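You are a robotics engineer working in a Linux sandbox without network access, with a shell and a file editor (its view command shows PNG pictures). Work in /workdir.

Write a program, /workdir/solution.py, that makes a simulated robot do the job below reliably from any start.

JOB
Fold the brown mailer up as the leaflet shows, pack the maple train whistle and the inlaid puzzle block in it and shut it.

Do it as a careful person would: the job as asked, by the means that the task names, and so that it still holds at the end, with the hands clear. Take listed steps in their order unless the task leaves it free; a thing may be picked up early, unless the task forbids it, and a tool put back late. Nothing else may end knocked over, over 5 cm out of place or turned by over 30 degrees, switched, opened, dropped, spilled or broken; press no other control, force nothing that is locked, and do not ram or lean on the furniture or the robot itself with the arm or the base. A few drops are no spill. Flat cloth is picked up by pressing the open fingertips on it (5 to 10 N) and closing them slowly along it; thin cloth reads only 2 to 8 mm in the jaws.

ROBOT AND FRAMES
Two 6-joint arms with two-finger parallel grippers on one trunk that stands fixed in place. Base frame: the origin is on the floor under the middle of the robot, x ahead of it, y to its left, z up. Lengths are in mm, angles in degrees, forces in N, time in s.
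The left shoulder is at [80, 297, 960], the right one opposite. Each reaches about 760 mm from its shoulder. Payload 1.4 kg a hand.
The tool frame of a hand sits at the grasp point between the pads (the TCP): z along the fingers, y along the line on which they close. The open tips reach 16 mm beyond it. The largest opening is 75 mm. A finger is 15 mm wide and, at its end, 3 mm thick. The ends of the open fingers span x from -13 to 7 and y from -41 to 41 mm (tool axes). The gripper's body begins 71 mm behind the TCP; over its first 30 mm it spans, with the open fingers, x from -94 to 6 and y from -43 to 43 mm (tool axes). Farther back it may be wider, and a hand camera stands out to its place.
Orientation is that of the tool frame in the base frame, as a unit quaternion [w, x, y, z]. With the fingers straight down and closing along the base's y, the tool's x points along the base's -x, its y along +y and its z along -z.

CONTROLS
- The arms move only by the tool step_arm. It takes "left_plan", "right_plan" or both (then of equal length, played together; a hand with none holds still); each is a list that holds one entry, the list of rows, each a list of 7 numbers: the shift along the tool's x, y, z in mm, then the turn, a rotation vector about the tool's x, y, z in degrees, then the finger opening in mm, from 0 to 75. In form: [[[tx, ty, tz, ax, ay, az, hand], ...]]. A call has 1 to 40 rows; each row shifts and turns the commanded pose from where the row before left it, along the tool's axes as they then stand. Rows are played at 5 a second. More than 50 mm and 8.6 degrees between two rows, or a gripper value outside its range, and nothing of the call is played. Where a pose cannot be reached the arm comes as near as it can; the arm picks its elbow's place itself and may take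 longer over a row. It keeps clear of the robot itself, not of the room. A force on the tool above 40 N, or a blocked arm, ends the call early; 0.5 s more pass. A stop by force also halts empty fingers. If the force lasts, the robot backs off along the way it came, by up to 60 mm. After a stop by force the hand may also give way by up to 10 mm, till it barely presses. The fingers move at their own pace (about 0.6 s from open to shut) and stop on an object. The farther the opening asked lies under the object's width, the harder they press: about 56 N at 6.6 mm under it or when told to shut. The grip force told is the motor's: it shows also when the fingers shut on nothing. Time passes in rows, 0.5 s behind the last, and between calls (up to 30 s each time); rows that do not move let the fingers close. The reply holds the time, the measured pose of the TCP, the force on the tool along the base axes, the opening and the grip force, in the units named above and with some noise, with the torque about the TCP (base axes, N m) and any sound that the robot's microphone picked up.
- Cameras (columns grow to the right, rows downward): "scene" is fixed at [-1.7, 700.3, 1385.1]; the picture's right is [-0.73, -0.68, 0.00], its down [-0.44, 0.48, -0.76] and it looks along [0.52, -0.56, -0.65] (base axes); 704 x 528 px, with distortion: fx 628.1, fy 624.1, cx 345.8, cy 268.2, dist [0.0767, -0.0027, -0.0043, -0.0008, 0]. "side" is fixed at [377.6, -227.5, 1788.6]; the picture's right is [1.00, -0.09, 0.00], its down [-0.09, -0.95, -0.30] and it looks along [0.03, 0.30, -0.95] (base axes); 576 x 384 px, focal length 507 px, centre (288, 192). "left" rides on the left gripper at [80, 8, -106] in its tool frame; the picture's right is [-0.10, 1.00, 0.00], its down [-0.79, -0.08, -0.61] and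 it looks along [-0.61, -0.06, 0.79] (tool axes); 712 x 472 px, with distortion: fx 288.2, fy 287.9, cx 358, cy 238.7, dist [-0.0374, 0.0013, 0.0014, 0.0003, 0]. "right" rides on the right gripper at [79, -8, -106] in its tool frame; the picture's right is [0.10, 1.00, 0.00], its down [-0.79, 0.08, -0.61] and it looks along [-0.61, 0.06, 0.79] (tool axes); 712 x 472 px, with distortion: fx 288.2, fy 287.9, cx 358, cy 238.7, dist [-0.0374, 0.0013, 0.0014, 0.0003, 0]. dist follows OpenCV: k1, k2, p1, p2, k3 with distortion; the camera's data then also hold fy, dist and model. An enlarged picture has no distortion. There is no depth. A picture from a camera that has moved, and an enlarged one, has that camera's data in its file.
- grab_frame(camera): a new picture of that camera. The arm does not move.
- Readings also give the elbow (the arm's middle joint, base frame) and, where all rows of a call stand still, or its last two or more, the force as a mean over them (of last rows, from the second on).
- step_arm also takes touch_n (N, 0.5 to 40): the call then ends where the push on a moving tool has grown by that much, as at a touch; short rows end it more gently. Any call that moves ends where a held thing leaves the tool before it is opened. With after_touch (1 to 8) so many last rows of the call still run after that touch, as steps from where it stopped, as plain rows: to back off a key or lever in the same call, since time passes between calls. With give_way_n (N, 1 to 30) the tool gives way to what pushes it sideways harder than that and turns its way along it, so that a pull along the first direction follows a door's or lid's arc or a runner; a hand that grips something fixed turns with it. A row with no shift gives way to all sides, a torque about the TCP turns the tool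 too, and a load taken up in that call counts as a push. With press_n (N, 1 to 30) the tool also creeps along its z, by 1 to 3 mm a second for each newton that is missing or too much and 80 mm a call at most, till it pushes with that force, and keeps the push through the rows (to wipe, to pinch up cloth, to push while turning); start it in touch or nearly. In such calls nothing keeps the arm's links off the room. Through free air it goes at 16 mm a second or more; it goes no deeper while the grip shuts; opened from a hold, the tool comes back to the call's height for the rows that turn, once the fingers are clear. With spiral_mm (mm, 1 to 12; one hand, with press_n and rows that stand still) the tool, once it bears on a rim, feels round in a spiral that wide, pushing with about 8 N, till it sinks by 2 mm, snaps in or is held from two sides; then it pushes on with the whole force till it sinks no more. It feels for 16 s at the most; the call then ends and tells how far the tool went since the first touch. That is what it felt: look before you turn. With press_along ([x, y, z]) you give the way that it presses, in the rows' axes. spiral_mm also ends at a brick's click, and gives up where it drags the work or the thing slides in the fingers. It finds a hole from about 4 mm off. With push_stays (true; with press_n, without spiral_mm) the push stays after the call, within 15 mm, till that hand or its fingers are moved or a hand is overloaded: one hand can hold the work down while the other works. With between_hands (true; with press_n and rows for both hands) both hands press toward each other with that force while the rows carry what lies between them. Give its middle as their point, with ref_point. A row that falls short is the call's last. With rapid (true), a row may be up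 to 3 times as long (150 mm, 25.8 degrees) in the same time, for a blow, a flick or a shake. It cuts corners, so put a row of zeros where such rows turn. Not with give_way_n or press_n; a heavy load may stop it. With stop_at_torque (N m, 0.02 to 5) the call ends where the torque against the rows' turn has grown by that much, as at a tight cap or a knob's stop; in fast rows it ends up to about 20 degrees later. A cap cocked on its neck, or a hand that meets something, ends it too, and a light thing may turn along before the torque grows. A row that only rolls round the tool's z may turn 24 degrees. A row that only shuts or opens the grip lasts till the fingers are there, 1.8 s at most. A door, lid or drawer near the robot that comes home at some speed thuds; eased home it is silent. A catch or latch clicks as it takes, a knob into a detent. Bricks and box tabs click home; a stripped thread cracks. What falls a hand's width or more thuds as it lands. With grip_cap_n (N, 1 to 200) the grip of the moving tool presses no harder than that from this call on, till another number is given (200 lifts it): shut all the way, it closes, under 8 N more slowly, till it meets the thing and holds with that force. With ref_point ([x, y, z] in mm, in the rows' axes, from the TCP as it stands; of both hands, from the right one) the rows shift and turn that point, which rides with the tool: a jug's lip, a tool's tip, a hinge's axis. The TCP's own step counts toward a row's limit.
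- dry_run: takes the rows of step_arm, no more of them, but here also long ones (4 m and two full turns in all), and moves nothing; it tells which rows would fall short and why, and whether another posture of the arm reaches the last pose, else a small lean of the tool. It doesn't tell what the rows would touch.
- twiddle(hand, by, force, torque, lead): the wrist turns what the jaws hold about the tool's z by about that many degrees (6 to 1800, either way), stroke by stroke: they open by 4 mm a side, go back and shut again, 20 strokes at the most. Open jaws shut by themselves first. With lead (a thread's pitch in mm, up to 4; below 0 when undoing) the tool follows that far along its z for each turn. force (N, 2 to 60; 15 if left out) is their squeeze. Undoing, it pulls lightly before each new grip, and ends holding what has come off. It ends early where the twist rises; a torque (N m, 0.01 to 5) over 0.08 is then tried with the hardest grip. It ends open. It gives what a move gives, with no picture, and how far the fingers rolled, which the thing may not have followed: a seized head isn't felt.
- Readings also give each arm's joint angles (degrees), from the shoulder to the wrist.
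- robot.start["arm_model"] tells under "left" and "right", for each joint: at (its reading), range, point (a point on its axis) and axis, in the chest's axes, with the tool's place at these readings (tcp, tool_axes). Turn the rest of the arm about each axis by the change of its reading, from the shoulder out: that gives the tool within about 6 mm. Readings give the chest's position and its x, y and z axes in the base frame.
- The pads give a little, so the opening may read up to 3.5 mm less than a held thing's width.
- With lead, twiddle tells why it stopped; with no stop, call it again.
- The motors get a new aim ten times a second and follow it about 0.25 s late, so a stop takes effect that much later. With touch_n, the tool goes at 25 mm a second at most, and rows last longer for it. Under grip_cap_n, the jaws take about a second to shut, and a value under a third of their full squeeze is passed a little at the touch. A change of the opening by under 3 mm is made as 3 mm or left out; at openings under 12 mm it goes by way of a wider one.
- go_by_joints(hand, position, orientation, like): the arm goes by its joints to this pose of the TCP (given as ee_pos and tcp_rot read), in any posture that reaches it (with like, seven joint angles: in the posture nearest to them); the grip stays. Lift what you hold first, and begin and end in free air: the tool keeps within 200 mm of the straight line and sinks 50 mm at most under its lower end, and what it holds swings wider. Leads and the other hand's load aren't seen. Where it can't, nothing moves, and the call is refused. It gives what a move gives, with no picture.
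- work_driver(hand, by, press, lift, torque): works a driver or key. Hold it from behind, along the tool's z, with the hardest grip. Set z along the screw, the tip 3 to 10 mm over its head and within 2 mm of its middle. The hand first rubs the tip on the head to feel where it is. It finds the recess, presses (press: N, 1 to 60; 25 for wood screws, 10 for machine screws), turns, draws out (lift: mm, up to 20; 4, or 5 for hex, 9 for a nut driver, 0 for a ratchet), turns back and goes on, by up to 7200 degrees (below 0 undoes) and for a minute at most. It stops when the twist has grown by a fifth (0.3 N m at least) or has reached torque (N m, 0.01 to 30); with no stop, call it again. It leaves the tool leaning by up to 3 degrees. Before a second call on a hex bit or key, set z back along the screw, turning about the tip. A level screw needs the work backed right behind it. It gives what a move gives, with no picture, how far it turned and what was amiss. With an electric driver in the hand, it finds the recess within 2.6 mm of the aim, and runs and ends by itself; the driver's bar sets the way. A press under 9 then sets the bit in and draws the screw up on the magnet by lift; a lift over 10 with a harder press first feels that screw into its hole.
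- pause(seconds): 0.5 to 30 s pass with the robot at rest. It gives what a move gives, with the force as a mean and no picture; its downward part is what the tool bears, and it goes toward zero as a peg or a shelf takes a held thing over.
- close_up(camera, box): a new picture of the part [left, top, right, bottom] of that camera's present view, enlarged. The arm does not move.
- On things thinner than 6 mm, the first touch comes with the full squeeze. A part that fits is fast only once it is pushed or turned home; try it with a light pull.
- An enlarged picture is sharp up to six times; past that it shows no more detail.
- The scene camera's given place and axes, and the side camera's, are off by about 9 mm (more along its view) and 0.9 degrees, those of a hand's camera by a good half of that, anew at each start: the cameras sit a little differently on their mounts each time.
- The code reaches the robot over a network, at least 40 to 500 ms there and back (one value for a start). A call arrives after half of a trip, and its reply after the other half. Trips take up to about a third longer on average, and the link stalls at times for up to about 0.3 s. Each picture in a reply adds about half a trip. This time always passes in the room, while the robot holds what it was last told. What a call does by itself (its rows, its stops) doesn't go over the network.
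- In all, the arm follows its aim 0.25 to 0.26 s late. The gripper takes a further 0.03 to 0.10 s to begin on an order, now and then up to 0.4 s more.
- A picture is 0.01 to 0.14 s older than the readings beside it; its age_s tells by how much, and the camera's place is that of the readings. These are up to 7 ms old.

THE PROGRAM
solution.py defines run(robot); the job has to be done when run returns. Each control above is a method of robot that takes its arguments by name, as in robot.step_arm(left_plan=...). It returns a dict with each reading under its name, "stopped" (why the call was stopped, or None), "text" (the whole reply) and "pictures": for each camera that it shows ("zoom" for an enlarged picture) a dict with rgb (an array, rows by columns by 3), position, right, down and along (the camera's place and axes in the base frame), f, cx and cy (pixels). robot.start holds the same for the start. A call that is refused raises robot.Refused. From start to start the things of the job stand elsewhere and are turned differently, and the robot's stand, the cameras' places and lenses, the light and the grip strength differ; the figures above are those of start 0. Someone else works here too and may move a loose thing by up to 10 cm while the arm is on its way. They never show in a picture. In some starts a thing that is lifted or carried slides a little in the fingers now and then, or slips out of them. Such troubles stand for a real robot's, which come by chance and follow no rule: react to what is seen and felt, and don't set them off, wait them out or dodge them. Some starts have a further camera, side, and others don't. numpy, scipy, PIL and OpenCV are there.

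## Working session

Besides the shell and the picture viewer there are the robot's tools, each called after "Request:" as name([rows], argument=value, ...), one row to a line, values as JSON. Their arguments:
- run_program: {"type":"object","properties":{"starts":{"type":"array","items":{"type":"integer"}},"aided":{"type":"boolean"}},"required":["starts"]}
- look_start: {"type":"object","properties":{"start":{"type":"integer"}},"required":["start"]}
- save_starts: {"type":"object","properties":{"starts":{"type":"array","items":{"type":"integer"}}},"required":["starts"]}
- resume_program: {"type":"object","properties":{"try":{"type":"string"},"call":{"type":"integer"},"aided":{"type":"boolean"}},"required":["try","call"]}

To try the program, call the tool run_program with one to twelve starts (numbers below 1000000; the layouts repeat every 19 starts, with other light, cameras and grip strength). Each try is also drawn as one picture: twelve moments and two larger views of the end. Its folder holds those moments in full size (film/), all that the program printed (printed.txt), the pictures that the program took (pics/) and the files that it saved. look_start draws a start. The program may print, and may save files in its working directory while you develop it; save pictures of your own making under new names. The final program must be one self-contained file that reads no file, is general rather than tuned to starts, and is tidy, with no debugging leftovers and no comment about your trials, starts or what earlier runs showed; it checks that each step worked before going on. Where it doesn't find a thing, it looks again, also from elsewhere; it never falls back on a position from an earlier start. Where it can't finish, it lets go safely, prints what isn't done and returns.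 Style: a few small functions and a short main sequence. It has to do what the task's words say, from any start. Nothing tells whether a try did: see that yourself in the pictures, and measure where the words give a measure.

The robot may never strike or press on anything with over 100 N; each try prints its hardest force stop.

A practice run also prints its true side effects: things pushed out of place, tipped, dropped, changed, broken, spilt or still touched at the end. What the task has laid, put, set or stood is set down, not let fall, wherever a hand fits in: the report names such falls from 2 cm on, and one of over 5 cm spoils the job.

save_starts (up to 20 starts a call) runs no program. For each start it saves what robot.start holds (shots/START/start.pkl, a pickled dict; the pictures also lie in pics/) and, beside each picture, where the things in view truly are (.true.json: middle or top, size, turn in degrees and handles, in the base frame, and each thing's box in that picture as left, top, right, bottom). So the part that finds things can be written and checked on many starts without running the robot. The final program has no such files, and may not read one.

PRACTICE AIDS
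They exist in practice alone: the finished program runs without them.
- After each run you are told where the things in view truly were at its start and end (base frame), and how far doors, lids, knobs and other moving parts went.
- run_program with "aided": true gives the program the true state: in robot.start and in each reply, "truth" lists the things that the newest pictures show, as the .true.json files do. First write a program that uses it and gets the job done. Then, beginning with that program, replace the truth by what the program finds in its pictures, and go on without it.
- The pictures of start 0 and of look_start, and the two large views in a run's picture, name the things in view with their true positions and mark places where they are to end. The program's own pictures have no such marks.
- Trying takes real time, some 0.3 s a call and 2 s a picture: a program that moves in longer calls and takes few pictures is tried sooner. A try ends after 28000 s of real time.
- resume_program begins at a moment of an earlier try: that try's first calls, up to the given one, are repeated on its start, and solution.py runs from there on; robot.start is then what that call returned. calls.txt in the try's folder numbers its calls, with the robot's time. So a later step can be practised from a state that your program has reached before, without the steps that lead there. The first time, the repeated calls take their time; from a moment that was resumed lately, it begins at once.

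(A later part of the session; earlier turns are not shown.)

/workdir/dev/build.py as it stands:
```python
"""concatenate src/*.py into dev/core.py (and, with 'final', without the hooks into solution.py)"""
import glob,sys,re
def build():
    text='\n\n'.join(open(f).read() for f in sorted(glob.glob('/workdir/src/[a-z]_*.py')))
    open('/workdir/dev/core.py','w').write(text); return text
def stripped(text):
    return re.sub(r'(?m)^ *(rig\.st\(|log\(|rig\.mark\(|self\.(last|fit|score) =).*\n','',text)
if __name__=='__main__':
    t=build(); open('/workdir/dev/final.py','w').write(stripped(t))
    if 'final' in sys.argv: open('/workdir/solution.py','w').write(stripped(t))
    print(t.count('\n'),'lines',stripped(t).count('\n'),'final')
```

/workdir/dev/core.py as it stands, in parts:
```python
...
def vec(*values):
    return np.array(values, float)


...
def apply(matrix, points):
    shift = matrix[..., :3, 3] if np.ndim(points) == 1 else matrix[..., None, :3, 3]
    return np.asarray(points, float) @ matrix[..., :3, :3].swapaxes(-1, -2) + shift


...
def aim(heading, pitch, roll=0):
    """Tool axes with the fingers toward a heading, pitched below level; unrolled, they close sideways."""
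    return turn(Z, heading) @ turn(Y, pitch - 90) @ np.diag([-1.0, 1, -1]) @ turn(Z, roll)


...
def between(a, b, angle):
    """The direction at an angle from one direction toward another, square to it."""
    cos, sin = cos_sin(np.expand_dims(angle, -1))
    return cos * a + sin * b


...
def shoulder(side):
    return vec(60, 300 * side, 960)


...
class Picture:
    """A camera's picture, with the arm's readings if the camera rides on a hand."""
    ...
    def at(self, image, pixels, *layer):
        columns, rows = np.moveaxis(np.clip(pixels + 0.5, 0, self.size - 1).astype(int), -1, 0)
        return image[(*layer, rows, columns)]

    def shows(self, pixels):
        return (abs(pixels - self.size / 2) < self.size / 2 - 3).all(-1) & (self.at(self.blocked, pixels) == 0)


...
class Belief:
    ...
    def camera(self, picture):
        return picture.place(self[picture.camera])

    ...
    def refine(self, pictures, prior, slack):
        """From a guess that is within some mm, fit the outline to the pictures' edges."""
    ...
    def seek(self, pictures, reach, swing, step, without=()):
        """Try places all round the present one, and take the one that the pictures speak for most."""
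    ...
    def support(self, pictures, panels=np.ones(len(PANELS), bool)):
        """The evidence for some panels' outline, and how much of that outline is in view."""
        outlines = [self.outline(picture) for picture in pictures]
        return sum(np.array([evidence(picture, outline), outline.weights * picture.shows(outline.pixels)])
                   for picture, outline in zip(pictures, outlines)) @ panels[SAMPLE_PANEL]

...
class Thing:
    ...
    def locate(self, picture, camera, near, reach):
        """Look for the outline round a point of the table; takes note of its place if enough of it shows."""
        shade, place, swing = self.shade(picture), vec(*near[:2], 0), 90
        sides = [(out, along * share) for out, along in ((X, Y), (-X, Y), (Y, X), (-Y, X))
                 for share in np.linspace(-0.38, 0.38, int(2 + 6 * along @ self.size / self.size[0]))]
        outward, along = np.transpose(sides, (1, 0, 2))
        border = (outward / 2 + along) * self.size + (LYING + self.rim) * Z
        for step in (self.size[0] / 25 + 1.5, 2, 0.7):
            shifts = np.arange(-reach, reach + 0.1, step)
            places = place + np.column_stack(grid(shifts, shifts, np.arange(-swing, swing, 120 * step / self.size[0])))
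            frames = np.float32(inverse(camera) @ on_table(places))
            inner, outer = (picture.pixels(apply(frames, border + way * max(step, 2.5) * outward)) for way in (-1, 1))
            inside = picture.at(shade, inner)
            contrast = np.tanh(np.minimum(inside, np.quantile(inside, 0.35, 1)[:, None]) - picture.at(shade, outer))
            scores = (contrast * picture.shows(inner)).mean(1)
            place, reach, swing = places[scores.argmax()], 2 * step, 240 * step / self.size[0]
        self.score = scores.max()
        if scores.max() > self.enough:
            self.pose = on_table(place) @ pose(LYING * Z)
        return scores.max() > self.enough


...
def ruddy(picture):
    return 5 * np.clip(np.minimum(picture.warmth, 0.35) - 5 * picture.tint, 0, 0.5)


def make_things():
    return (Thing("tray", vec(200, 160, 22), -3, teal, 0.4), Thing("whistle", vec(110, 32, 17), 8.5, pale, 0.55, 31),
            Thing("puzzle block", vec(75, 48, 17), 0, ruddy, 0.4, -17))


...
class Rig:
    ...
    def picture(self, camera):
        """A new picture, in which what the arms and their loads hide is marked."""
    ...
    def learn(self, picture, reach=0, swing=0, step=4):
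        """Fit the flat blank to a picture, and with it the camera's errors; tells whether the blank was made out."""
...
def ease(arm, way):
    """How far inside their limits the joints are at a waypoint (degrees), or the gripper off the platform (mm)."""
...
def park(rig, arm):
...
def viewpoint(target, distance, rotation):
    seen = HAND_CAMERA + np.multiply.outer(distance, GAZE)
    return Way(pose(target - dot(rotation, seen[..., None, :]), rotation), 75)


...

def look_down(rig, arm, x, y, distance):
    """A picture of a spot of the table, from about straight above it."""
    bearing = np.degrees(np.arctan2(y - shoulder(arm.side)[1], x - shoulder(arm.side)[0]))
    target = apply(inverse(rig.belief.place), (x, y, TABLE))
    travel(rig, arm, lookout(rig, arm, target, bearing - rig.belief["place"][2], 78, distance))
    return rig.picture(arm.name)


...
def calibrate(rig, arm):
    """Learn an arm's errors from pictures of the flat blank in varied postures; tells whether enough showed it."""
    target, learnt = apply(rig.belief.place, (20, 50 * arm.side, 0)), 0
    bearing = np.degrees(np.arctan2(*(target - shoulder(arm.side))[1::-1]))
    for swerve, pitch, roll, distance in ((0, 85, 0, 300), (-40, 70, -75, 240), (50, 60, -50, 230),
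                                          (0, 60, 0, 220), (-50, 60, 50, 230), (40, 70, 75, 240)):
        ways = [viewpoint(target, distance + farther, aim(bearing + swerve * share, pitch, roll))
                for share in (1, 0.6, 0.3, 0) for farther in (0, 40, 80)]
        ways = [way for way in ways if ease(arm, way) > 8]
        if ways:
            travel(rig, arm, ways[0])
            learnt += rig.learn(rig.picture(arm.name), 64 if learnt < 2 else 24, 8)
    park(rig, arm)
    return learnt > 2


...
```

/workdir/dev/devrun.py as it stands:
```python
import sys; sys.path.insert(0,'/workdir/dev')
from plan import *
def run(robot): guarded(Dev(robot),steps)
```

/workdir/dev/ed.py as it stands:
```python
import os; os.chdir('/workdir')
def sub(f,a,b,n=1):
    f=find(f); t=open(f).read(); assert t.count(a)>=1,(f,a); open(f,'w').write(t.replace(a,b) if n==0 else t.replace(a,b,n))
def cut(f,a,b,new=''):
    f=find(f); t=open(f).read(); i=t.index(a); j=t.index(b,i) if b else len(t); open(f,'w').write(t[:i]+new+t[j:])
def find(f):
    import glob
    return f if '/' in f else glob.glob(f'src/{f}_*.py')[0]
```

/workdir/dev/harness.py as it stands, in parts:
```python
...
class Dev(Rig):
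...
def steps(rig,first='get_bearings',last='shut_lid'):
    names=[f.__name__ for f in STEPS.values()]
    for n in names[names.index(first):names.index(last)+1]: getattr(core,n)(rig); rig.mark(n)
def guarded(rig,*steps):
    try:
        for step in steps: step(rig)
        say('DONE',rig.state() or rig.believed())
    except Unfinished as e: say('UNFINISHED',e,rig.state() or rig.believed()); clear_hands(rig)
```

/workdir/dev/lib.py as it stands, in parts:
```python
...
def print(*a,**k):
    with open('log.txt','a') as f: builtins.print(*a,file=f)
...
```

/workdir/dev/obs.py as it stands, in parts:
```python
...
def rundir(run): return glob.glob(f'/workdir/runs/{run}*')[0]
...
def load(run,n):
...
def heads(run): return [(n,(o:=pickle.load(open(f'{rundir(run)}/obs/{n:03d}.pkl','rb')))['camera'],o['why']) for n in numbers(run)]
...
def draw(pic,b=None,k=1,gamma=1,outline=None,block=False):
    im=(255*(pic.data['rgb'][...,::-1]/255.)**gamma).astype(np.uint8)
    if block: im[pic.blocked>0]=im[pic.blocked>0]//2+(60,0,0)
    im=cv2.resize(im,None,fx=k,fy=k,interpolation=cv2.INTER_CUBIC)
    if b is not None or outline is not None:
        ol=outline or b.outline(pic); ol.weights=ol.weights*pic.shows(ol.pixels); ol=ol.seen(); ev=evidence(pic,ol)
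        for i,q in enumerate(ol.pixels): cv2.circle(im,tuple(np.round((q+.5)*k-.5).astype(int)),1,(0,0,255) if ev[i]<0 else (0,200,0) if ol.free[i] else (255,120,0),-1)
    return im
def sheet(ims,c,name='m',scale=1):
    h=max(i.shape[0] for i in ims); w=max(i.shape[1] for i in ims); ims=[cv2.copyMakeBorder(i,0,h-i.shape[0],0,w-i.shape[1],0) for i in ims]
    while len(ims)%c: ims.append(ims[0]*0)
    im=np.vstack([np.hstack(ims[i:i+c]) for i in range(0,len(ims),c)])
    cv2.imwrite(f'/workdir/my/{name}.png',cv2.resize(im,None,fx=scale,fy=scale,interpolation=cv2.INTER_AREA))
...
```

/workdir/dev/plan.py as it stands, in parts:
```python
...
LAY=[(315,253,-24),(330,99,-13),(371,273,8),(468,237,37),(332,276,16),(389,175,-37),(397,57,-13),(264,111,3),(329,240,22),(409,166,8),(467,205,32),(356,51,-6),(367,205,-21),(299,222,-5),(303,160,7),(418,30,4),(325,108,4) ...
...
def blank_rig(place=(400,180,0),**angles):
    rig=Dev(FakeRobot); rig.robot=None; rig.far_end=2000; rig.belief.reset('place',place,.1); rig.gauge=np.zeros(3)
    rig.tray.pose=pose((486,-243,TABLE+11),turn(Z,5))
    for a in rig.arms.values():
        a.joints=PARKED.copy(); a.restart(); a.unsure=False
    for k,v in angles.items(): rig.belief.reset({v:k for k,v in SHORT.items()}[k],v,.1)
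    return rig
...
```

View /workdir/my/m.png

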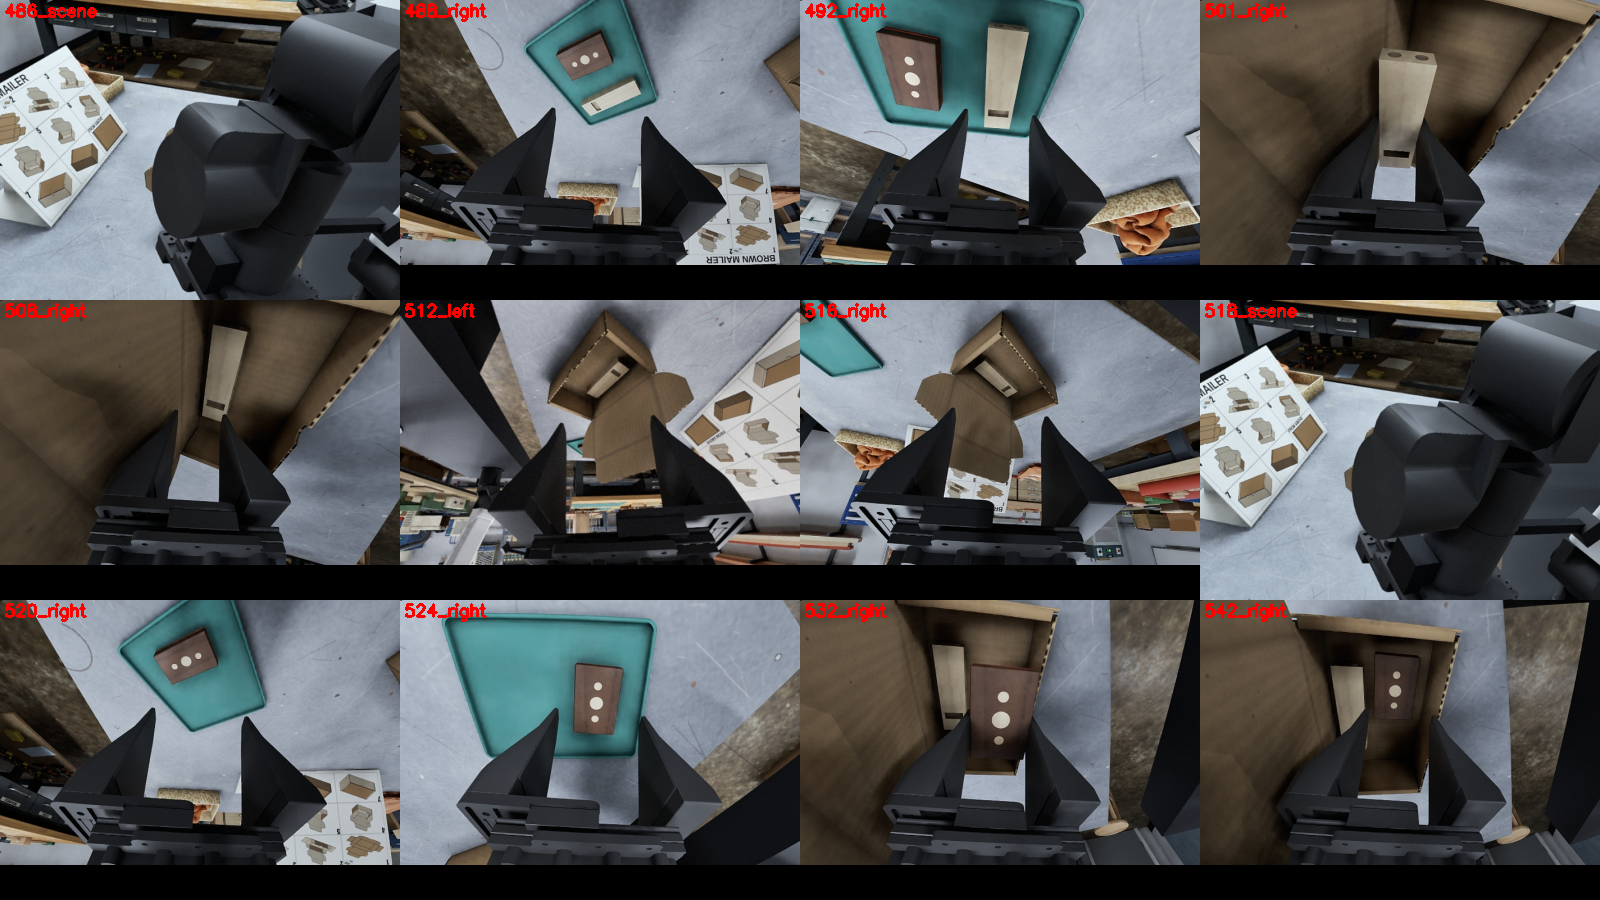

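```bash
cd /workdir; ls runs/082_start5707/pics/*.png | tail -50 | xargs -n1 basename | tr '\n' ' '; python3 dev/mont.py 082_start5707 -r=-32: -c 6 -w 300; tail -150 runs/082_start5707/calls.txt | awk '{printf "%s:%s ", $1, substr($4,1,4)} NF>4{print $0}' | cut -c1-3000
```

```text
517_left.png 520_right.png 523_scene.png 525_right.png 527_right.png 534_right.png 542_right.png 546_left.png 549_right.png 551_scene.png 553_right.png 563_left.png 566_right.png 568_scene.png 570_right.png 577_left.png 579_scene.png 581_left.png 595_left.png 597_scene.png 599_left.png 617_right.png 619_scene.png 621_right.png 633_right.png 635_scene.png 637_right.png 651_right.png 653_scene.png 655_right.png 674_left.png 676_scene.png 678_left.png 695_left.png 696_right.png 722_left.png 726_right.png 728_scene.png 730_right.png 745_left.png 747_scene.png 749_left.png 763_left.png 764_right.png 791_left.png 794_right.png 796_scene.png 798_right.png 813_left.png 815_scene.png /workdir/runs/082_start5707 32
617:step 618:step 619:step 620:step 621:step 622:step 623:grab 624:step 625:grab 626:step 627:grab 628:step 629:step 630:step 631:step 632:step 633:step 634:step 635:step 636:step 637:step 638:step 639:step 640:step 641:step 642:step 643:step 644:grab 645:grab 646:step 647:step 648:step 649:step 650:step 651:step 652:step 653:step 654:step 655:step 656:step 657:step 658:step 659:step 660:step 661:step 662:step 663:step 664:step 665:step 666:step 667:step 668:step 669:step 670:step 671:grab 672:step 673:step 674:grab 675:step 676:grab 677:step 678:grab 679:step 680:step 681:step 682:step 683:step 684:step 685:step 686:step 687:step 688:step 689:step 690:step 691:paus 692:step 693:grab 694:step 695:grab 696:step 697:grab 698:step 699:step 700:step 701:step 702:step 703:step 704:step 705:step 706:step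 707:step 708:step 709:step 710:step 711:grab 712:grab 713:step 714:step 715:step 716:step 717:step 718:step 719:step 720:step 721:step 722:step 723:step 724:step 725:step 726:step 727:step 728:step 729:step 730:step 731:step 732:step 733:step 734:step 735:step 736:step 737:step 738:step 739:grab 740:step 741:step 742:grab 743:step 744:grab 745:step 746:grab 747:step 748:step 749:step 750:step 751:step 752:step 753:step 754:step 755:step 756:step 757:step 758:step 759:paus 760:step 761:grab 762:step 763:grab 764:step 765:step 766:step 
```

View /workdir/my/m.png

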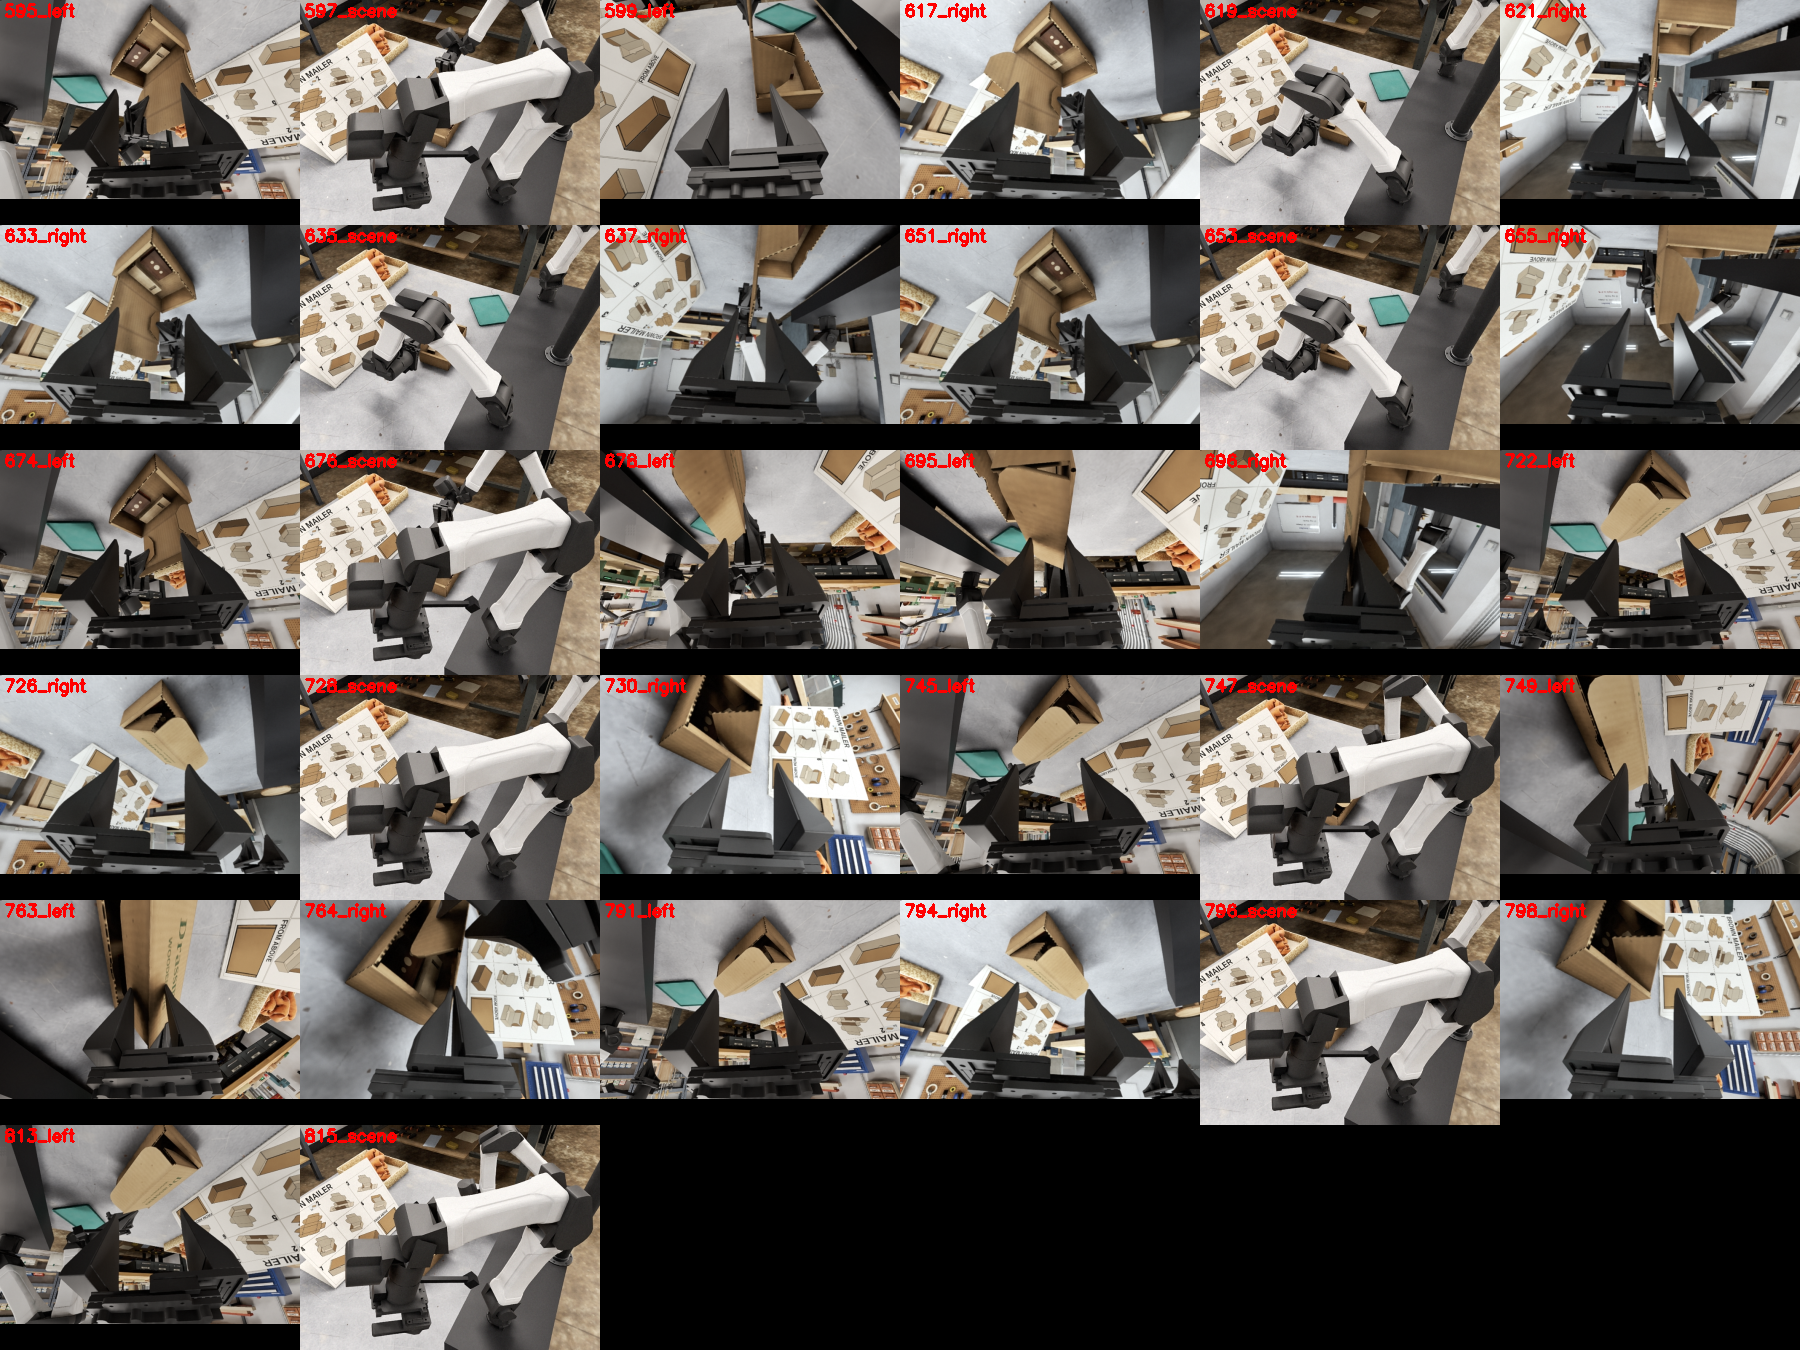

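```bash
cd /workdir; cat > solution.py <<'EOF'
import sys; sys.path.insert(0,'/workdir/dev')
from plan import *
def run(robot): guarded(Dev(robot),lambda r:steps(r,'get_bearings','get_bearings'))
EOF
```

```text
(no output)
```

Request:
run_program(starts=[5710], aided=true)

```text
start 5710: the program ran to its end; ended at 175 s after 48 calls; force stops 0; side effects: none; picture: runs/083_start5710/film.png
truly, at the start (base frame, mm): brown mailer middle [467.0, 205.0, 741.0], turned -58.0 degrees; maple train whistle middle [543.0, -120.0, 752.0], turned 130.0 degrees; brown mailer inside top [470.0, 207.0, 743.0], turned -58.0 degrees; inlaid puzzle block middle [473.0, -172.0, 752.0], turned 123.0 degrees; brown mailer front wall middle [392.0, 158.0, 741.0], turned to 0.0 degrees (shut 90.0, open 0.0); brown mailer left front ear middle [328.0, 261.0, 741.0], turned to -0.0 degrees (shut 90.0, open 0.0); brown mailer left outer wall middle [398.0, 313.0, 741.0], turned to -0.0 degrees (shut 90.0, open 0.0); brown mailer left wall top middle [381.0, 341.0, 741.0], turned to 0.0 degrees (shut 90.0, open 0.0); brown mailer right front ear middle [457.0, 56.0, 741.0], turned to -0.0 degrees (shut 90.0, open 0.0); brown mailer left inner wall middle [364.0, 368.0, 741.0], turned to 0.0 degrees (shut 90.0, open 0.0); brown mailer right outer wall middle [535.0, 97.0, 741.0], turned to -0.0 degrees (shut 90.0, open 0.0); brown mailer back wall middle [542.0, 252.0, 741.0], turned to -0.0 degrees (shut 90.0, open 0.0); brown mailer left back ear middle [476.0, 354.0, 741.0], turned to 0.0 degrees (shut 90.0, open 0.0); brown mailer right wall top middle [552.0, 69.0, 741.0], turned to 0.0 degrees (shut 90.0, open 0.0); brown mailer right back ear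 middle [605.0, 149.0, 741.0], turned to 0.0 degrees (shut 90.0, open 0.0); brown mailer right inner wall middle [570.0, 41.0, 741.0], turned to 0.0 degrees (shut 90.0, open 0.0)
truly, at the end (base frame, mm): brown mailer middle [467.0, 205.0, 741.0], turned -58.0 degrees; maple train whistle middle [543.0, -120.0, 752.0], turned 130.0 degrees; brown mailer inside top [470.0, 207.0, 743.0], turned -58.0 degrees; inlaid puzzle block middle [473.0, -172.0, 752.0], turned 123.0 degrees; brown mailer left inner wall middle [364.0, 368.0, 741.0], turned to 0.0 degrees (shut 90.0, open 0.0); brown mailer left wall top middle [381.0, 341.0, 741.0], turned to 0.0 degrees (shut 90.0, open 0.0); brown mailer left front ear middle [328.0, 261.0, 741.0], turned to -0.0 degrees (shut 90.0, open 0.0); brown mailer left outer wall middle [398.0, 313.0, 741.0], turned to -0.0 degrees (shut 90.0, open 0.0); brown mailer left back ear middle [476.0, 354.0, 741.0], turned to 0.0 degrees (shut 90.0, open 0.0); brown mailer front wall middle [392.0, 158.0, 741.0], turned to 0.0 degrees (shut 90.0, open 0.0); brown mailer left lid wing middle [558.0, 391.0, 741.0], turned to 0.0 degrees (shut 90.0, open 0.0)
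truly, parts that move: brown mailer front wall turns from 90 (shut) to 0 (open) degrees: 0 at the start, 0 to 0 on the way, 0 at the end; brown mailer left front ear turns from 90 (shut) to 0 (open) degrees: -0 at the start, -0 to -0 on the way, -0 at the end; brown mailer left outer wall turns from 90 (shut) to 0 (open) degrees: -0 at the start, -0 to -0 on the way, -0 at the end; brown mailer left wall top turns from 90 (shut) to 0 (open) degrees: 0 at the start, 0 to 0 on the way, 0 at the end; brown mailer right front ear turns from 90 (shut) to 0 (open) degrees: -0 at the start, -0 to -0 on the way, -0 at the end; brown mailer left inner wall turns from 90 (shut) to 0 (open) degrees: 0 at the start, 0 to 0 on the way, 0 at the end; brown mailer right outer wall turns from 90 (shut) to 0 (open) degrees: -0 at the start, -0 to -0 on the way, -0 at the end; brown mailer back wall turns from 90 (shut) to 0 (open) degrees: -0 at the start, -0 to -0 on the way, -0 at the end
UNFINISHED the pictures of the blank do not agree  | [467. 205.  32.] z741 t0
```

```bash
cd /workdir; cat runs/083_start5710/log.txt | cut -c1-150; grep -h learn runs/080_*/log.txt | awk '{split($3,a,"/"); printf "%s%.2f ", substr($2,1,1), a[1]/(a[2]+0.01); if ($2=="scene") print ""}'
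```

```text
resync left [ 0.  -0.7 -0.  -0.2 -0.1 -0.2]
resync right [ 0.1 -0.4 -0.3 -0.1 -0.   0.1]
learn left 405/432
learn right -27/330
learn right 398/425
learn right 299/294
learn left 402/432
learn right -26/323
learn right 400/427
learn right 298/293
learn left 403/431
learn right -23/332
learn right 394/421
learn right 303/298
learn left 406/431
learn right -35/319
learn right 395/424
learn right 302/297
UNFINISHED the pictures of the blank do not agree  | [467. 205.  32.] z741 t0
l0.90 r0.98 r0.93 r0.93 r0.92 r0.96 r0.95 l0.90 l0.96 l0.98 l0.88 l0.88 l0.91 l0.91 s0.98 
l0.95 r0.90 r0.95 r0.97 l0.89 l0.98 l1.00 l0.84 l0.95 l0.97 l0.95 s0.99 
l0.88 r0.73 r0.87 r0.94 l0.89 l0.86 l0.89 l0.88 l0.80 l0.92 l0.88 s0.91 
l0.91 r0.88 r0.80 r0.84 r0.99 r0.91 l0.85 l0.85 l0.72 l0.78 l0.65 l0.84 l0.90 s0.90 
l0.91 r0.88 r0.93 r0.89 r0.91 r0.93 r0.94 l0.94 l0.98 l1.02 l0.87 l0.91 l0.91 l0.91 s0.92 
l0.86 r0.76 r0.82 r0.88 r0.80 r0.91 r0.79 l0.79 l0.87 l0.72 l0.75 l0.83 l0.57 l0.84 s0.81 
l0.93 r0.99 r0.91 r0.92 r0.97 r0.89 l0.96 l0.97 l1.01 l0.95 l0.93 l0.98 l0.93 s0.37 
l0.95 r0.83 r0.83 r0.77 r0.82 r0.89 r0.76 l0.96 l0.96 l0.95 l0.92 l0.85 l0.93 l0.95 s0.94 
l0.96 r0.90 r0.89 r0.95 r0.97 r0.87 l0.93 l0.99 l1.06 l0.92 l0.99 l0.96 l0.96 s0.63 
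l0.94 r0.77 r0.77 r0.77 r0.98 r0.88 l0.90 l0.96 l0.87 l1.15 l0.89 l0.94 l0.95 s0.85 
l0.92 r0.85 r0.83 r0.79 r0.96 r0.87 l0.86 l0.95 l0.89 l0.83 l0.88 l0.85 l0.92 s0.86 
l-0.82 r0.89 r0.99 r1.01 r0.89 r0.95 r1.00 r0.92 l1.00 l0.92 l1.02 l1.01 l0.93 l1.02 r0.89 s0.97 
```

```bash
cd /workdir/dev; cat > t81.py <<'EOF'
from obs import *
o=load('083',10); b=o['belief']; p=o['pic']; print(b['place'],o['place'],b['right'])
ims=[draw(p,b)]
for reach,swing in ((64,8),(64,16),(96,16)):
    g=copy.deepcopy(b); g.seek([p],reach,swing,4); print(g['place']); a=draw(p,g); g.refine([p],b,8+min(reach/4,20)); print(reach,swing,g.support([p]),g['place'],g['right'])
    if swing==8: ims+=[a,draw(p,g)]
o=load('080_start3815',6); b=o['belief']; p=o['pic']
g=copy.deepcopy(b); g.seek([p],220,90,10); print(g['place'],o['place']); ims.append(draw(p,g))
sheet(ims,2)
EOF
python3 t81.py
```

```text
[471.7 199.4  31.7] [467. 205.  32.] [0. 0. 0. 0. 0. 0. 0. 0. 0. 0. 0. 0. 0. 0. 0. 0. 0. 0. 0. 0. 0.]
[431.7 163.4  27.7]
64 8 [-26.9 330.2] [442.4 178.9  25.9] [ 0.  -0.3 -0.2  1.9 -1.3 -1.1 24.9  2.4  2.7 -1.8  0.3 -1.6 -0.1  0.1  0.1 -0.1  0.  -0.  -0.   0.   0. ]
[431.7 163.4  27.7]
64 16 [-26.9 330.2] [442.4 178.9  25.9] [ 0.  -0.3 -0.2  1.9 -1.3 -1.1 24.9  2.4  2.7 -1.8  0.3 -1.6 -0.1  0.1  0.1 -0.1  0.  -0.  -0.   0.   0. ]
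[431.7 163.4  27.7]
96 16 [-20.8 331.4] [442.2 178.7  25.8] [ 0.  -0.4 -0.2  2.1 -1.3 -1.3 25.   2.2  2.9 -1.8  0.4 -1.8 -0.1  0.1  0.1 -0.1  0.  -0.  -0.   0.   0. ]
[180. 370. -20.] [418.  30.   4.]
```

View /workdir/my/m.png

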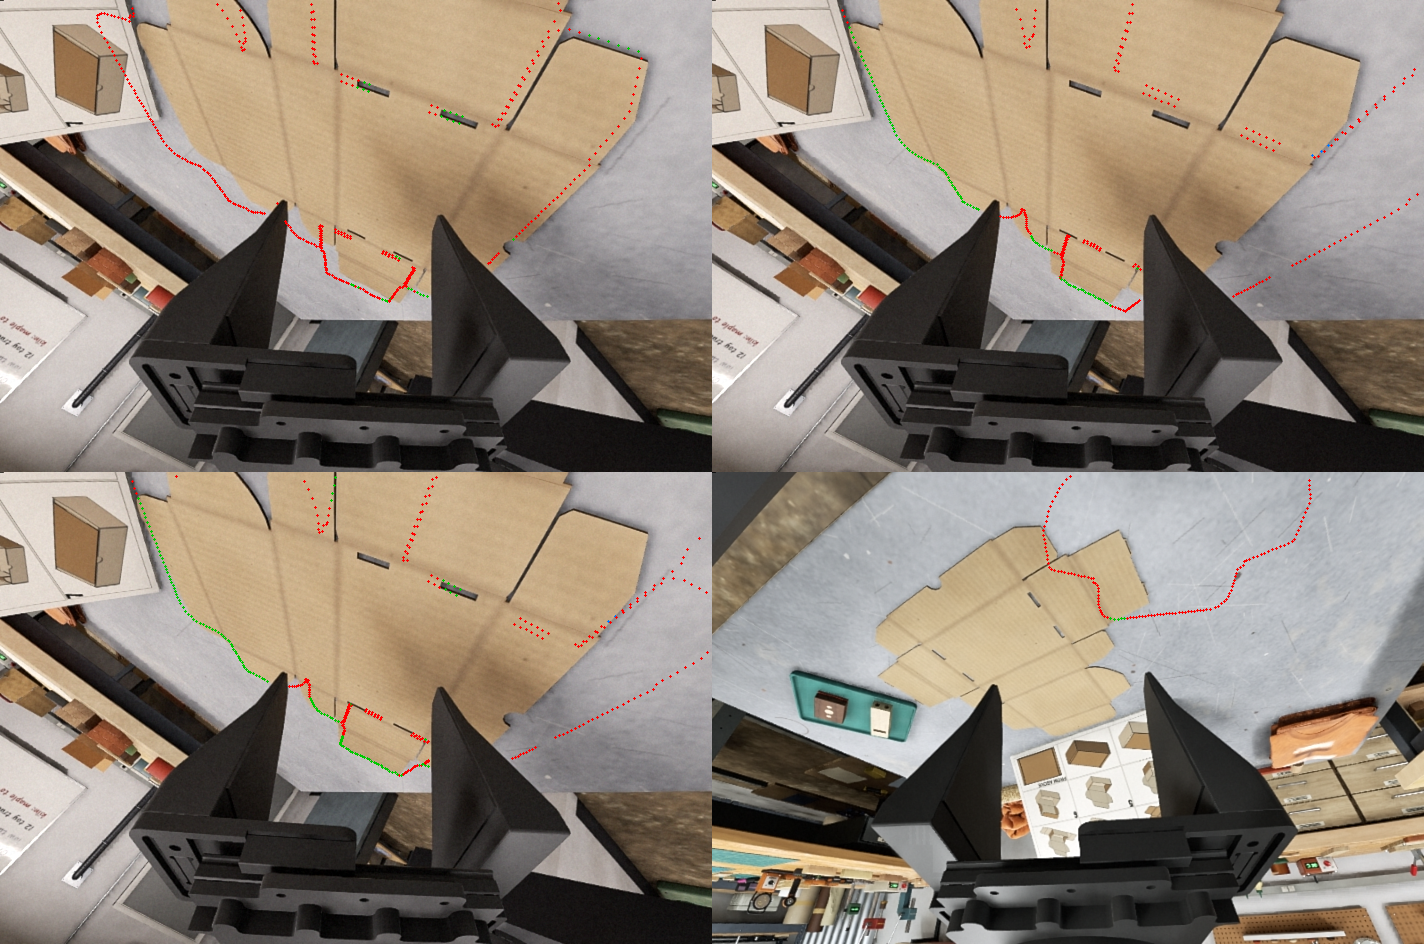

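```bash
cd /workdir/dev; python3 - <<'EOF'
from ed import *
sub('f','''    target, learnt = apply(rig.belief.place, (20, 50 * arm.side, 0)), 0
    bearing = np.degrees(np.arctan2(*(target - shoulder(arm.side))[1::-1]))
''','''    target, learnt, puzzling = apply(rig.belief.place, (20, 50 * arm.side, 0)), 0, []
    bearing = np.degrees(np.arctan2(*(target - shoulder(arm.side))[1::-1]))
''')
sub('f','''        ways = [viewpoint(target, distance + farther, aim(bearing + swerve * share, pitch, roll))
                for share in (1, 0.6, 0.3, 0) for farther in (0, 40, 80)]
''','''        ways = [viewpoint(target - short * between(X, Y, bearing), distance + farther,
                          aim(bearing + swerve * share, pitch, roll))
                for short in (0, 40, 80, 120) for share in (1, 0.6, 0.3, 0) for farther in (0, 40, 80)]
''')
sub('f','''            learnt += rig.learn(rig.picture(arm.name), 64 if learnt < 2 else 24, 8)
    park(rig, arm)
    return learnt > 2
''','''            picture = rig.picture(arm.name)
            if rig.learn(picture, 64 if learnt < 2 else 24, 8):
                learnt += 1
            else:
                puzzling.append(picture)
    park(rig, arm)
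    return learnt + sum(map(rig.learn, puzzling)) > 2
''')
EOF
cd /workdir/dev; python3 build.py; cat > t82.py <<'EOF'
from plan import *
for i,L in enumerate(LAY):
    rig=blank_rig(vec(*L)); out=[]
    for arm in (rig.right,rig.left):
        target=apply(rig.belief.place,(20,50*arm.side,0)); bearing=np.degrees(np.arctan2(*(target-shoulder(arm.side))[1::-1])); o=''
        for swerve,pitch,roll,distance in ((0,85,0,300),(-40,70,-75,240),(50,60,-50,230),(0,60,0,220),(-50,60,50,230),(40,70,75,240)):
            c=[(short,share) for short in (0,40,80,120) for share in (1,.6,.3,0) for farther in (0,40,80) if ease(arm,viewpoint(target-short*between(X,Y,bearing),distance+farther,aim(bearing+swerve*share,pitch,roll)))>8]
            o+=f' {c[0][0]}/{c[0][1]}' if c else ' -'
        out.append(o)
    print(i,*out,sep=' |')
EOF
python3 t82.py
```

```text
2032 lines 1993 final
0 | 80/1 0/1 0/1 0/1 0/1 0/1 | 0/1 0/1 0/0.6 0/1 0/0.6 0/1
1 | 0/1 0/1 0/1 0/1 0/1 0/1 | 0/1 0/1 0/0.6 0/1 0/0.6 0/1
2 | - 0/0 0/1 0/1 0/1 0/0 | 0/1 0/1 0/0.6 0/1 0/0.6 0/1
3 | - 80/0.6 0/0.3 0/1 0/0.3 80/0.6 | 0/1 0/1 0/1 0/1 0/1 0/1
4 | - 0/0.3 0/1 0/1 0/1 0/0.3 | 0/1 0/1 0/0.6 0/1 0/0.6 0/1
5 | 40/1 0/1 0/1 0/1 0/1 0/1 | 0/1 0/1 0/1 0/1 0/1 0/1
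6 | 0/1 0/1 0/1 0/1 0/1 0/1 | 0/1 0/1 0/1 0/1 0/1 0/1
7 | 0/1 0/1 0/1 0/1 0/1 0/1 | 0/1 0/1 0/0.6 0/1 0/0.6 0/1
8 | 120/1 0/0.6 0/1 0/1 0/1 0/0.6 | 0/1 0/1 0/0.6 0/1 0/0.6 0/1
9 | 80/1 0/1 0/1 0/1 0/1 0/1 | 0/1 0/1 0/0.6 0/1 0/0.6 0/1
10 | - 40/0.3 0/0.6 0/1 0/0.6 40/0.3 | 0/1 0/1 0/1 0/1 0/1 0/1
11 | 0/1 0/1 0/1 0/1 0/1 0/1 | 0/1 0/1 0/0.6 0/1 0/0.6 0/1
12 | 80/1 0/1 0/1 0/1 0/1 0/1 | 0/1 0/1 0/0.6 0/1 0/0.6 0/1
13 | 80/1 0/1 0/1 0/1 0/1 0/1 | 0/1 0/1 0/0.6 0/1 0/0.6 0/1
14 | 40/1 0/1 0/1 0/1 0/1 0/1 | 0/1 0/1 0/0.6 0/1 0/0.6 0/1
15 | 0/1 0/1 0/1 0/1 0/1 0/1 | 0/1 0/1 0/1 0/1 0/1 0/1
16 | 0/1 0/1 0/1 0/1 0/1 0/1 | 0/1 0/1 0/0.6 0/1 0/0.6 0/1
17 | - 0/0 0/1 0/1 0/1 0/0 | 0/1 0/1 0/1 0/1 0/1 0/1
18 | 40/1 0/1 0/1 0/1 0/1 0/1 | 0/1 0/1 0/0.6 0/1 0/0.6 0/1
```

```bash
cd /workdir/dev; cat > t83.py <<'EOF'
from obs import *
import json
ims=[]
for n in ('542','524','556','559'):
    f=f'/workdir/runs/082_start5715/pics/{n}_right'
    data=json.load(open(f+'.json')); data['rgb']=cv2.imread(f+'.png')[...,::-1].copy()
    p=Picture('right',data)
    ims+=[draw(p,gamma=.6,block=True),cv2.cvtColor(np.uint8(ruddy(p)*100),cv2.COLOR_GRAY2BGR)]
sheet(ims,4,scale=.6)
EOF
python3 t83.py
```

```text
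(no output)
```

View /workdir/my/m.png

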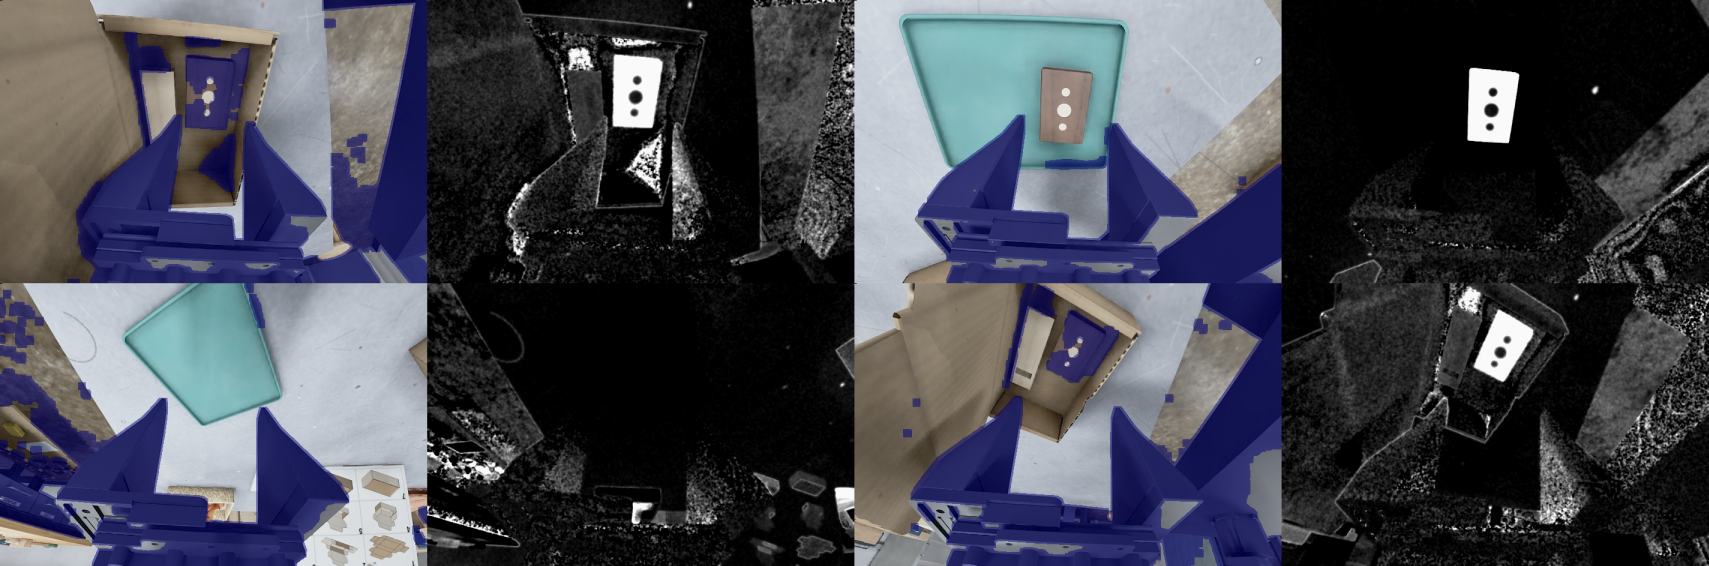

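```bash
cd /workdir/dev; cat > t84.py <<'EOF'
from obs import *
import sys
names={'whistle':'maple train whistle','puzzle block':'inlaid puzzle block'}
res={}
runs=[os.path.basename(d) for pat in sys.argv[1:] for d in sorted(glob.glob(f'/workdir/runs/{pat}*'))]
for run in runs:
    if not os.path.exists(rundir(run)+'/obs'): continue
    hs=[h for h in heads(run) if h[2] in('pack','pick_up') or h[2]=='look_down' and h[0]>200]
    for n,cam,why in hs:
        try: o=load(run,n)
        except Exception as e: continue
        p,b=o['pic'],o['belief']; camera=b.camera(p)
        if why=='pack': 
            stage=[h[0] for h in hs if h[2]=='pack'].index(n)
        for masked in (1,0):
            if not masked: p.blocked[:]=0
            for thing in make_things()[1:]:
                t=o['truth'].get(names[thing.name])
                if why=='pack':
                    near=apply(b.place,thing.spot*X); thing.locate(p,camera,near,50)
                    there=thing.name=='whistle' or stage>0
                    res.setdefault((thing.name,'box',there,masked),[]).append((round(float(thing.score),2),run[:3]+run[9:],n))
                elif why=='look_down':
                    packs=sum(h[2]=='pack' and h[0]<n for h in hs)
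                    ray=camera[:3,:3]@vec(0,-.3,1); near=camera[:3,3]+ray*(TABLE-camera[2,3])/ray[2]
                    if thing.name=='puzzle block' and t:
                        thing.locate(p,camera,vec(*t['centre'])+(20,-20,0),125); res.setdefault((thing.name,'tray',True,masked),[]).append((round(float(thing.score),2),run[:3]+run[9:],n))
                        thing.locate(p,camera,vec(*t['centre'])+(170,170,0),100); res.setdefault((thing.name,'tray',False,masked),[]).append((round(float(thing.score),2),run[:3]+run[9:],n))
                    elif packs==1:
                        thing.locate(p,camera,near,160); res.setdefault((thing.name,'tray',False,masked),[]).append((round(float(thing.score),2),run[:3]+run[9:],n))
for k in sorted(res): v=sorted(res[k]); print(k,len(v),v[:4] if k[2] else v[-4:])
EOF
timeout 560 python3 t84.py 080 07
```

```text
('puzzle block', 'box', False, 0) 24 [(0.2, '0803801', 494), (0.2, '0803809', 456), (0.21, '0701903', 472), (0.21, '0701916', 460)]
('puzzle block', 'box', False, 1) 24 [(0.21, '0701903', 472), (0.21, '0701916', 460), (0.29, '0701913', 451), (0.31, '0803811', 501)]
('puzzle block', 'box', True, 0) 24 [(0.74, '0803811', 532), (0.79, '0701906', 482), (0.79, '0701913', 481), (0.79, '0711931', 530)]
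('puzzle block', 'box', True, 1) 24 [(0.68, '0701910', 466), (0.74, '0711931', 530), (0.74, '0803811', 532), (0.79, '0701906', 482)]
('puzzle block', 'tray', False, 0) 50 [(0.29, '0803811', 512), (0.31, '0803811', 480), (0.37, '0803802', 430), (0.38, '0803802', 457)]
('puzzle block', 'tray', False, 1) 50 [(0.13, '0701916', 471), (0.14, '0803806', 449), (0.14, '0803811', 455), (0.14, '0803811', 480)]
('puzzle block', 'tray', True, 0) 50 [(0.81, '0701906', 457), (0.82, '0701906', 423), (0.87, '0803809', 438), (0.88, '0701910', 411)]
('puzzle block', 'tray', True, 1) 50 [(0.81, '0701906', 457), (0.82, '0701906', 423), (0.87, '0803809', 438), (0.88, '0701910', 411)]
('whistle', 'box', True, 0) 48 [(0.49, '0803804', 518), (0.71, '0701917', 512), (0.73, '0701901', 522), (0.73, '0701903', 508)]
('whistle', 'box', True, 1) 48 [(0.42, '0803804', 518), (0.68, '0701903', 508), (0.72, '0701917', 512), (0.72, '0803803', 481)]
('whistle', 'tray', False, 0) 25 [(0.52, '0701918', 444), (0.52, '0803812', 511), (0.53, '0701901', 484), (0.54, '0803803', 461)]
('whistle', 'tray', False, 1) 25 [(0.49, '0803811', 512), (0.51, '0701908', 463), (0.52, '0701903', 483), (0.54, '0803803', 461)]
```

```bash
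cd /workdir; for t in whistle "puzzle block" tray; do echo $t $(grep -h "spot $t" runs/0[678]*/log.txt | sed "s/.*spot $t //" | cut -d' ' -f1 | sort -n | head -14); done
cd dev; python3 - <<'EOF'
from ed import *
sub('d','''    def shows(self, pixels):
        return (abs(pixels - self.size / 2) < self.size / 2 - 3).all(-1) & (self.at(self.blocked, pixels) == 0)
''','''    def covers(self, pixels):
        return (abs(pixels - self.size / 2) < self.size / 2 - 3).all(-1)

    def shows(self, pixels):
        return self.covers(pixels) & (self.at(self.blocked, pixels) == 0)
''')
sub('d','(contrast * picture.shows(inner))','(contrast * picture.covers(inner))')
sub('d','8.5, pale, 0.55, 31)','8.5, pale, 0.6, 31)')
sub('d','0, ruddy, 0.4, -17)','0, ruddy, 0.55, -17)')
EOF
cd /workdir/dev; python3 build.py; cp devrun.py ../solution.py
```

```text
whistle 0.90 0.91 0.92 0.92 0.92 0.92 0.93 0.93 0.93 0.93 0.93 0.93 0.94 0.94
puzzle block -0.00 0.00 0.00 0.22 0.22 0.24 0.30 0.38 0.54 0.62 0.68 0.74 0.74 0.78
tray 0.00 0.01 0.01 0.35 0.37 0.41 0.49 0.50 0.53 0.55 0.56 0.60 0.61 0.64
2035 lines 1996 final
```

```bash
cd /workdir; grep -E "spot puzzle block (-|0.[0-6])|spot tray 0.[0-4]" runs/0[678]*/log.txt | cut -c6-90
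```

```text
063_start45/log.txt:[36] spot tray 0.35 !! not seen
063_start45/log.txt:[38] spot tray 0.01 !! not seen
063_start45/log.txt:[41] spot tray 0.01 !! not seen
063_start45/log.txt:[44] spot tray 0.37 !! not seen
063_start45/log.txt:[47] spot tray 0.00 !! not seen
064_start40/log.txt:[503] spot puzzle block 0.54 [361.9  53. ] 63
064_start44/log.txt:[523] spot puzzle block 0.00 !! not seen
064_start45/log.txt:[36] spot tray 0.41 [ 271.6 -260.5] -51
068_start1904/log.txt:[636] spot puzzle block 0.38 !! not seen
068_start1904/log.txt:[647] spot puzzle block 0.30 !! not seen
068_start1904/log.txt:[649] spot puzzle block -0.00 !! not seen
068_start1904/log.txt:[651] spot puzzle block 0.22 !! not seen
068_start1904/log.txt:[653] spot puzzle block 0.24 !! not seen
068_start1904/log.txt:[655] spot puzzle block 0.22 !! not seen
068_start1904/log.txt:[657] spot puzzle block 0.62 [359.2  97.4] 61
070_start1901/log.txt:[488] spot puzzle block 0.00 !! not seen
070_start1910/log.txt:[466] spot puzzle block 0.68 [348.3  48.3] 57
080_start3807/log.txt:[36] spot tray 0.49 [ 274.4 -257.5] -52
```

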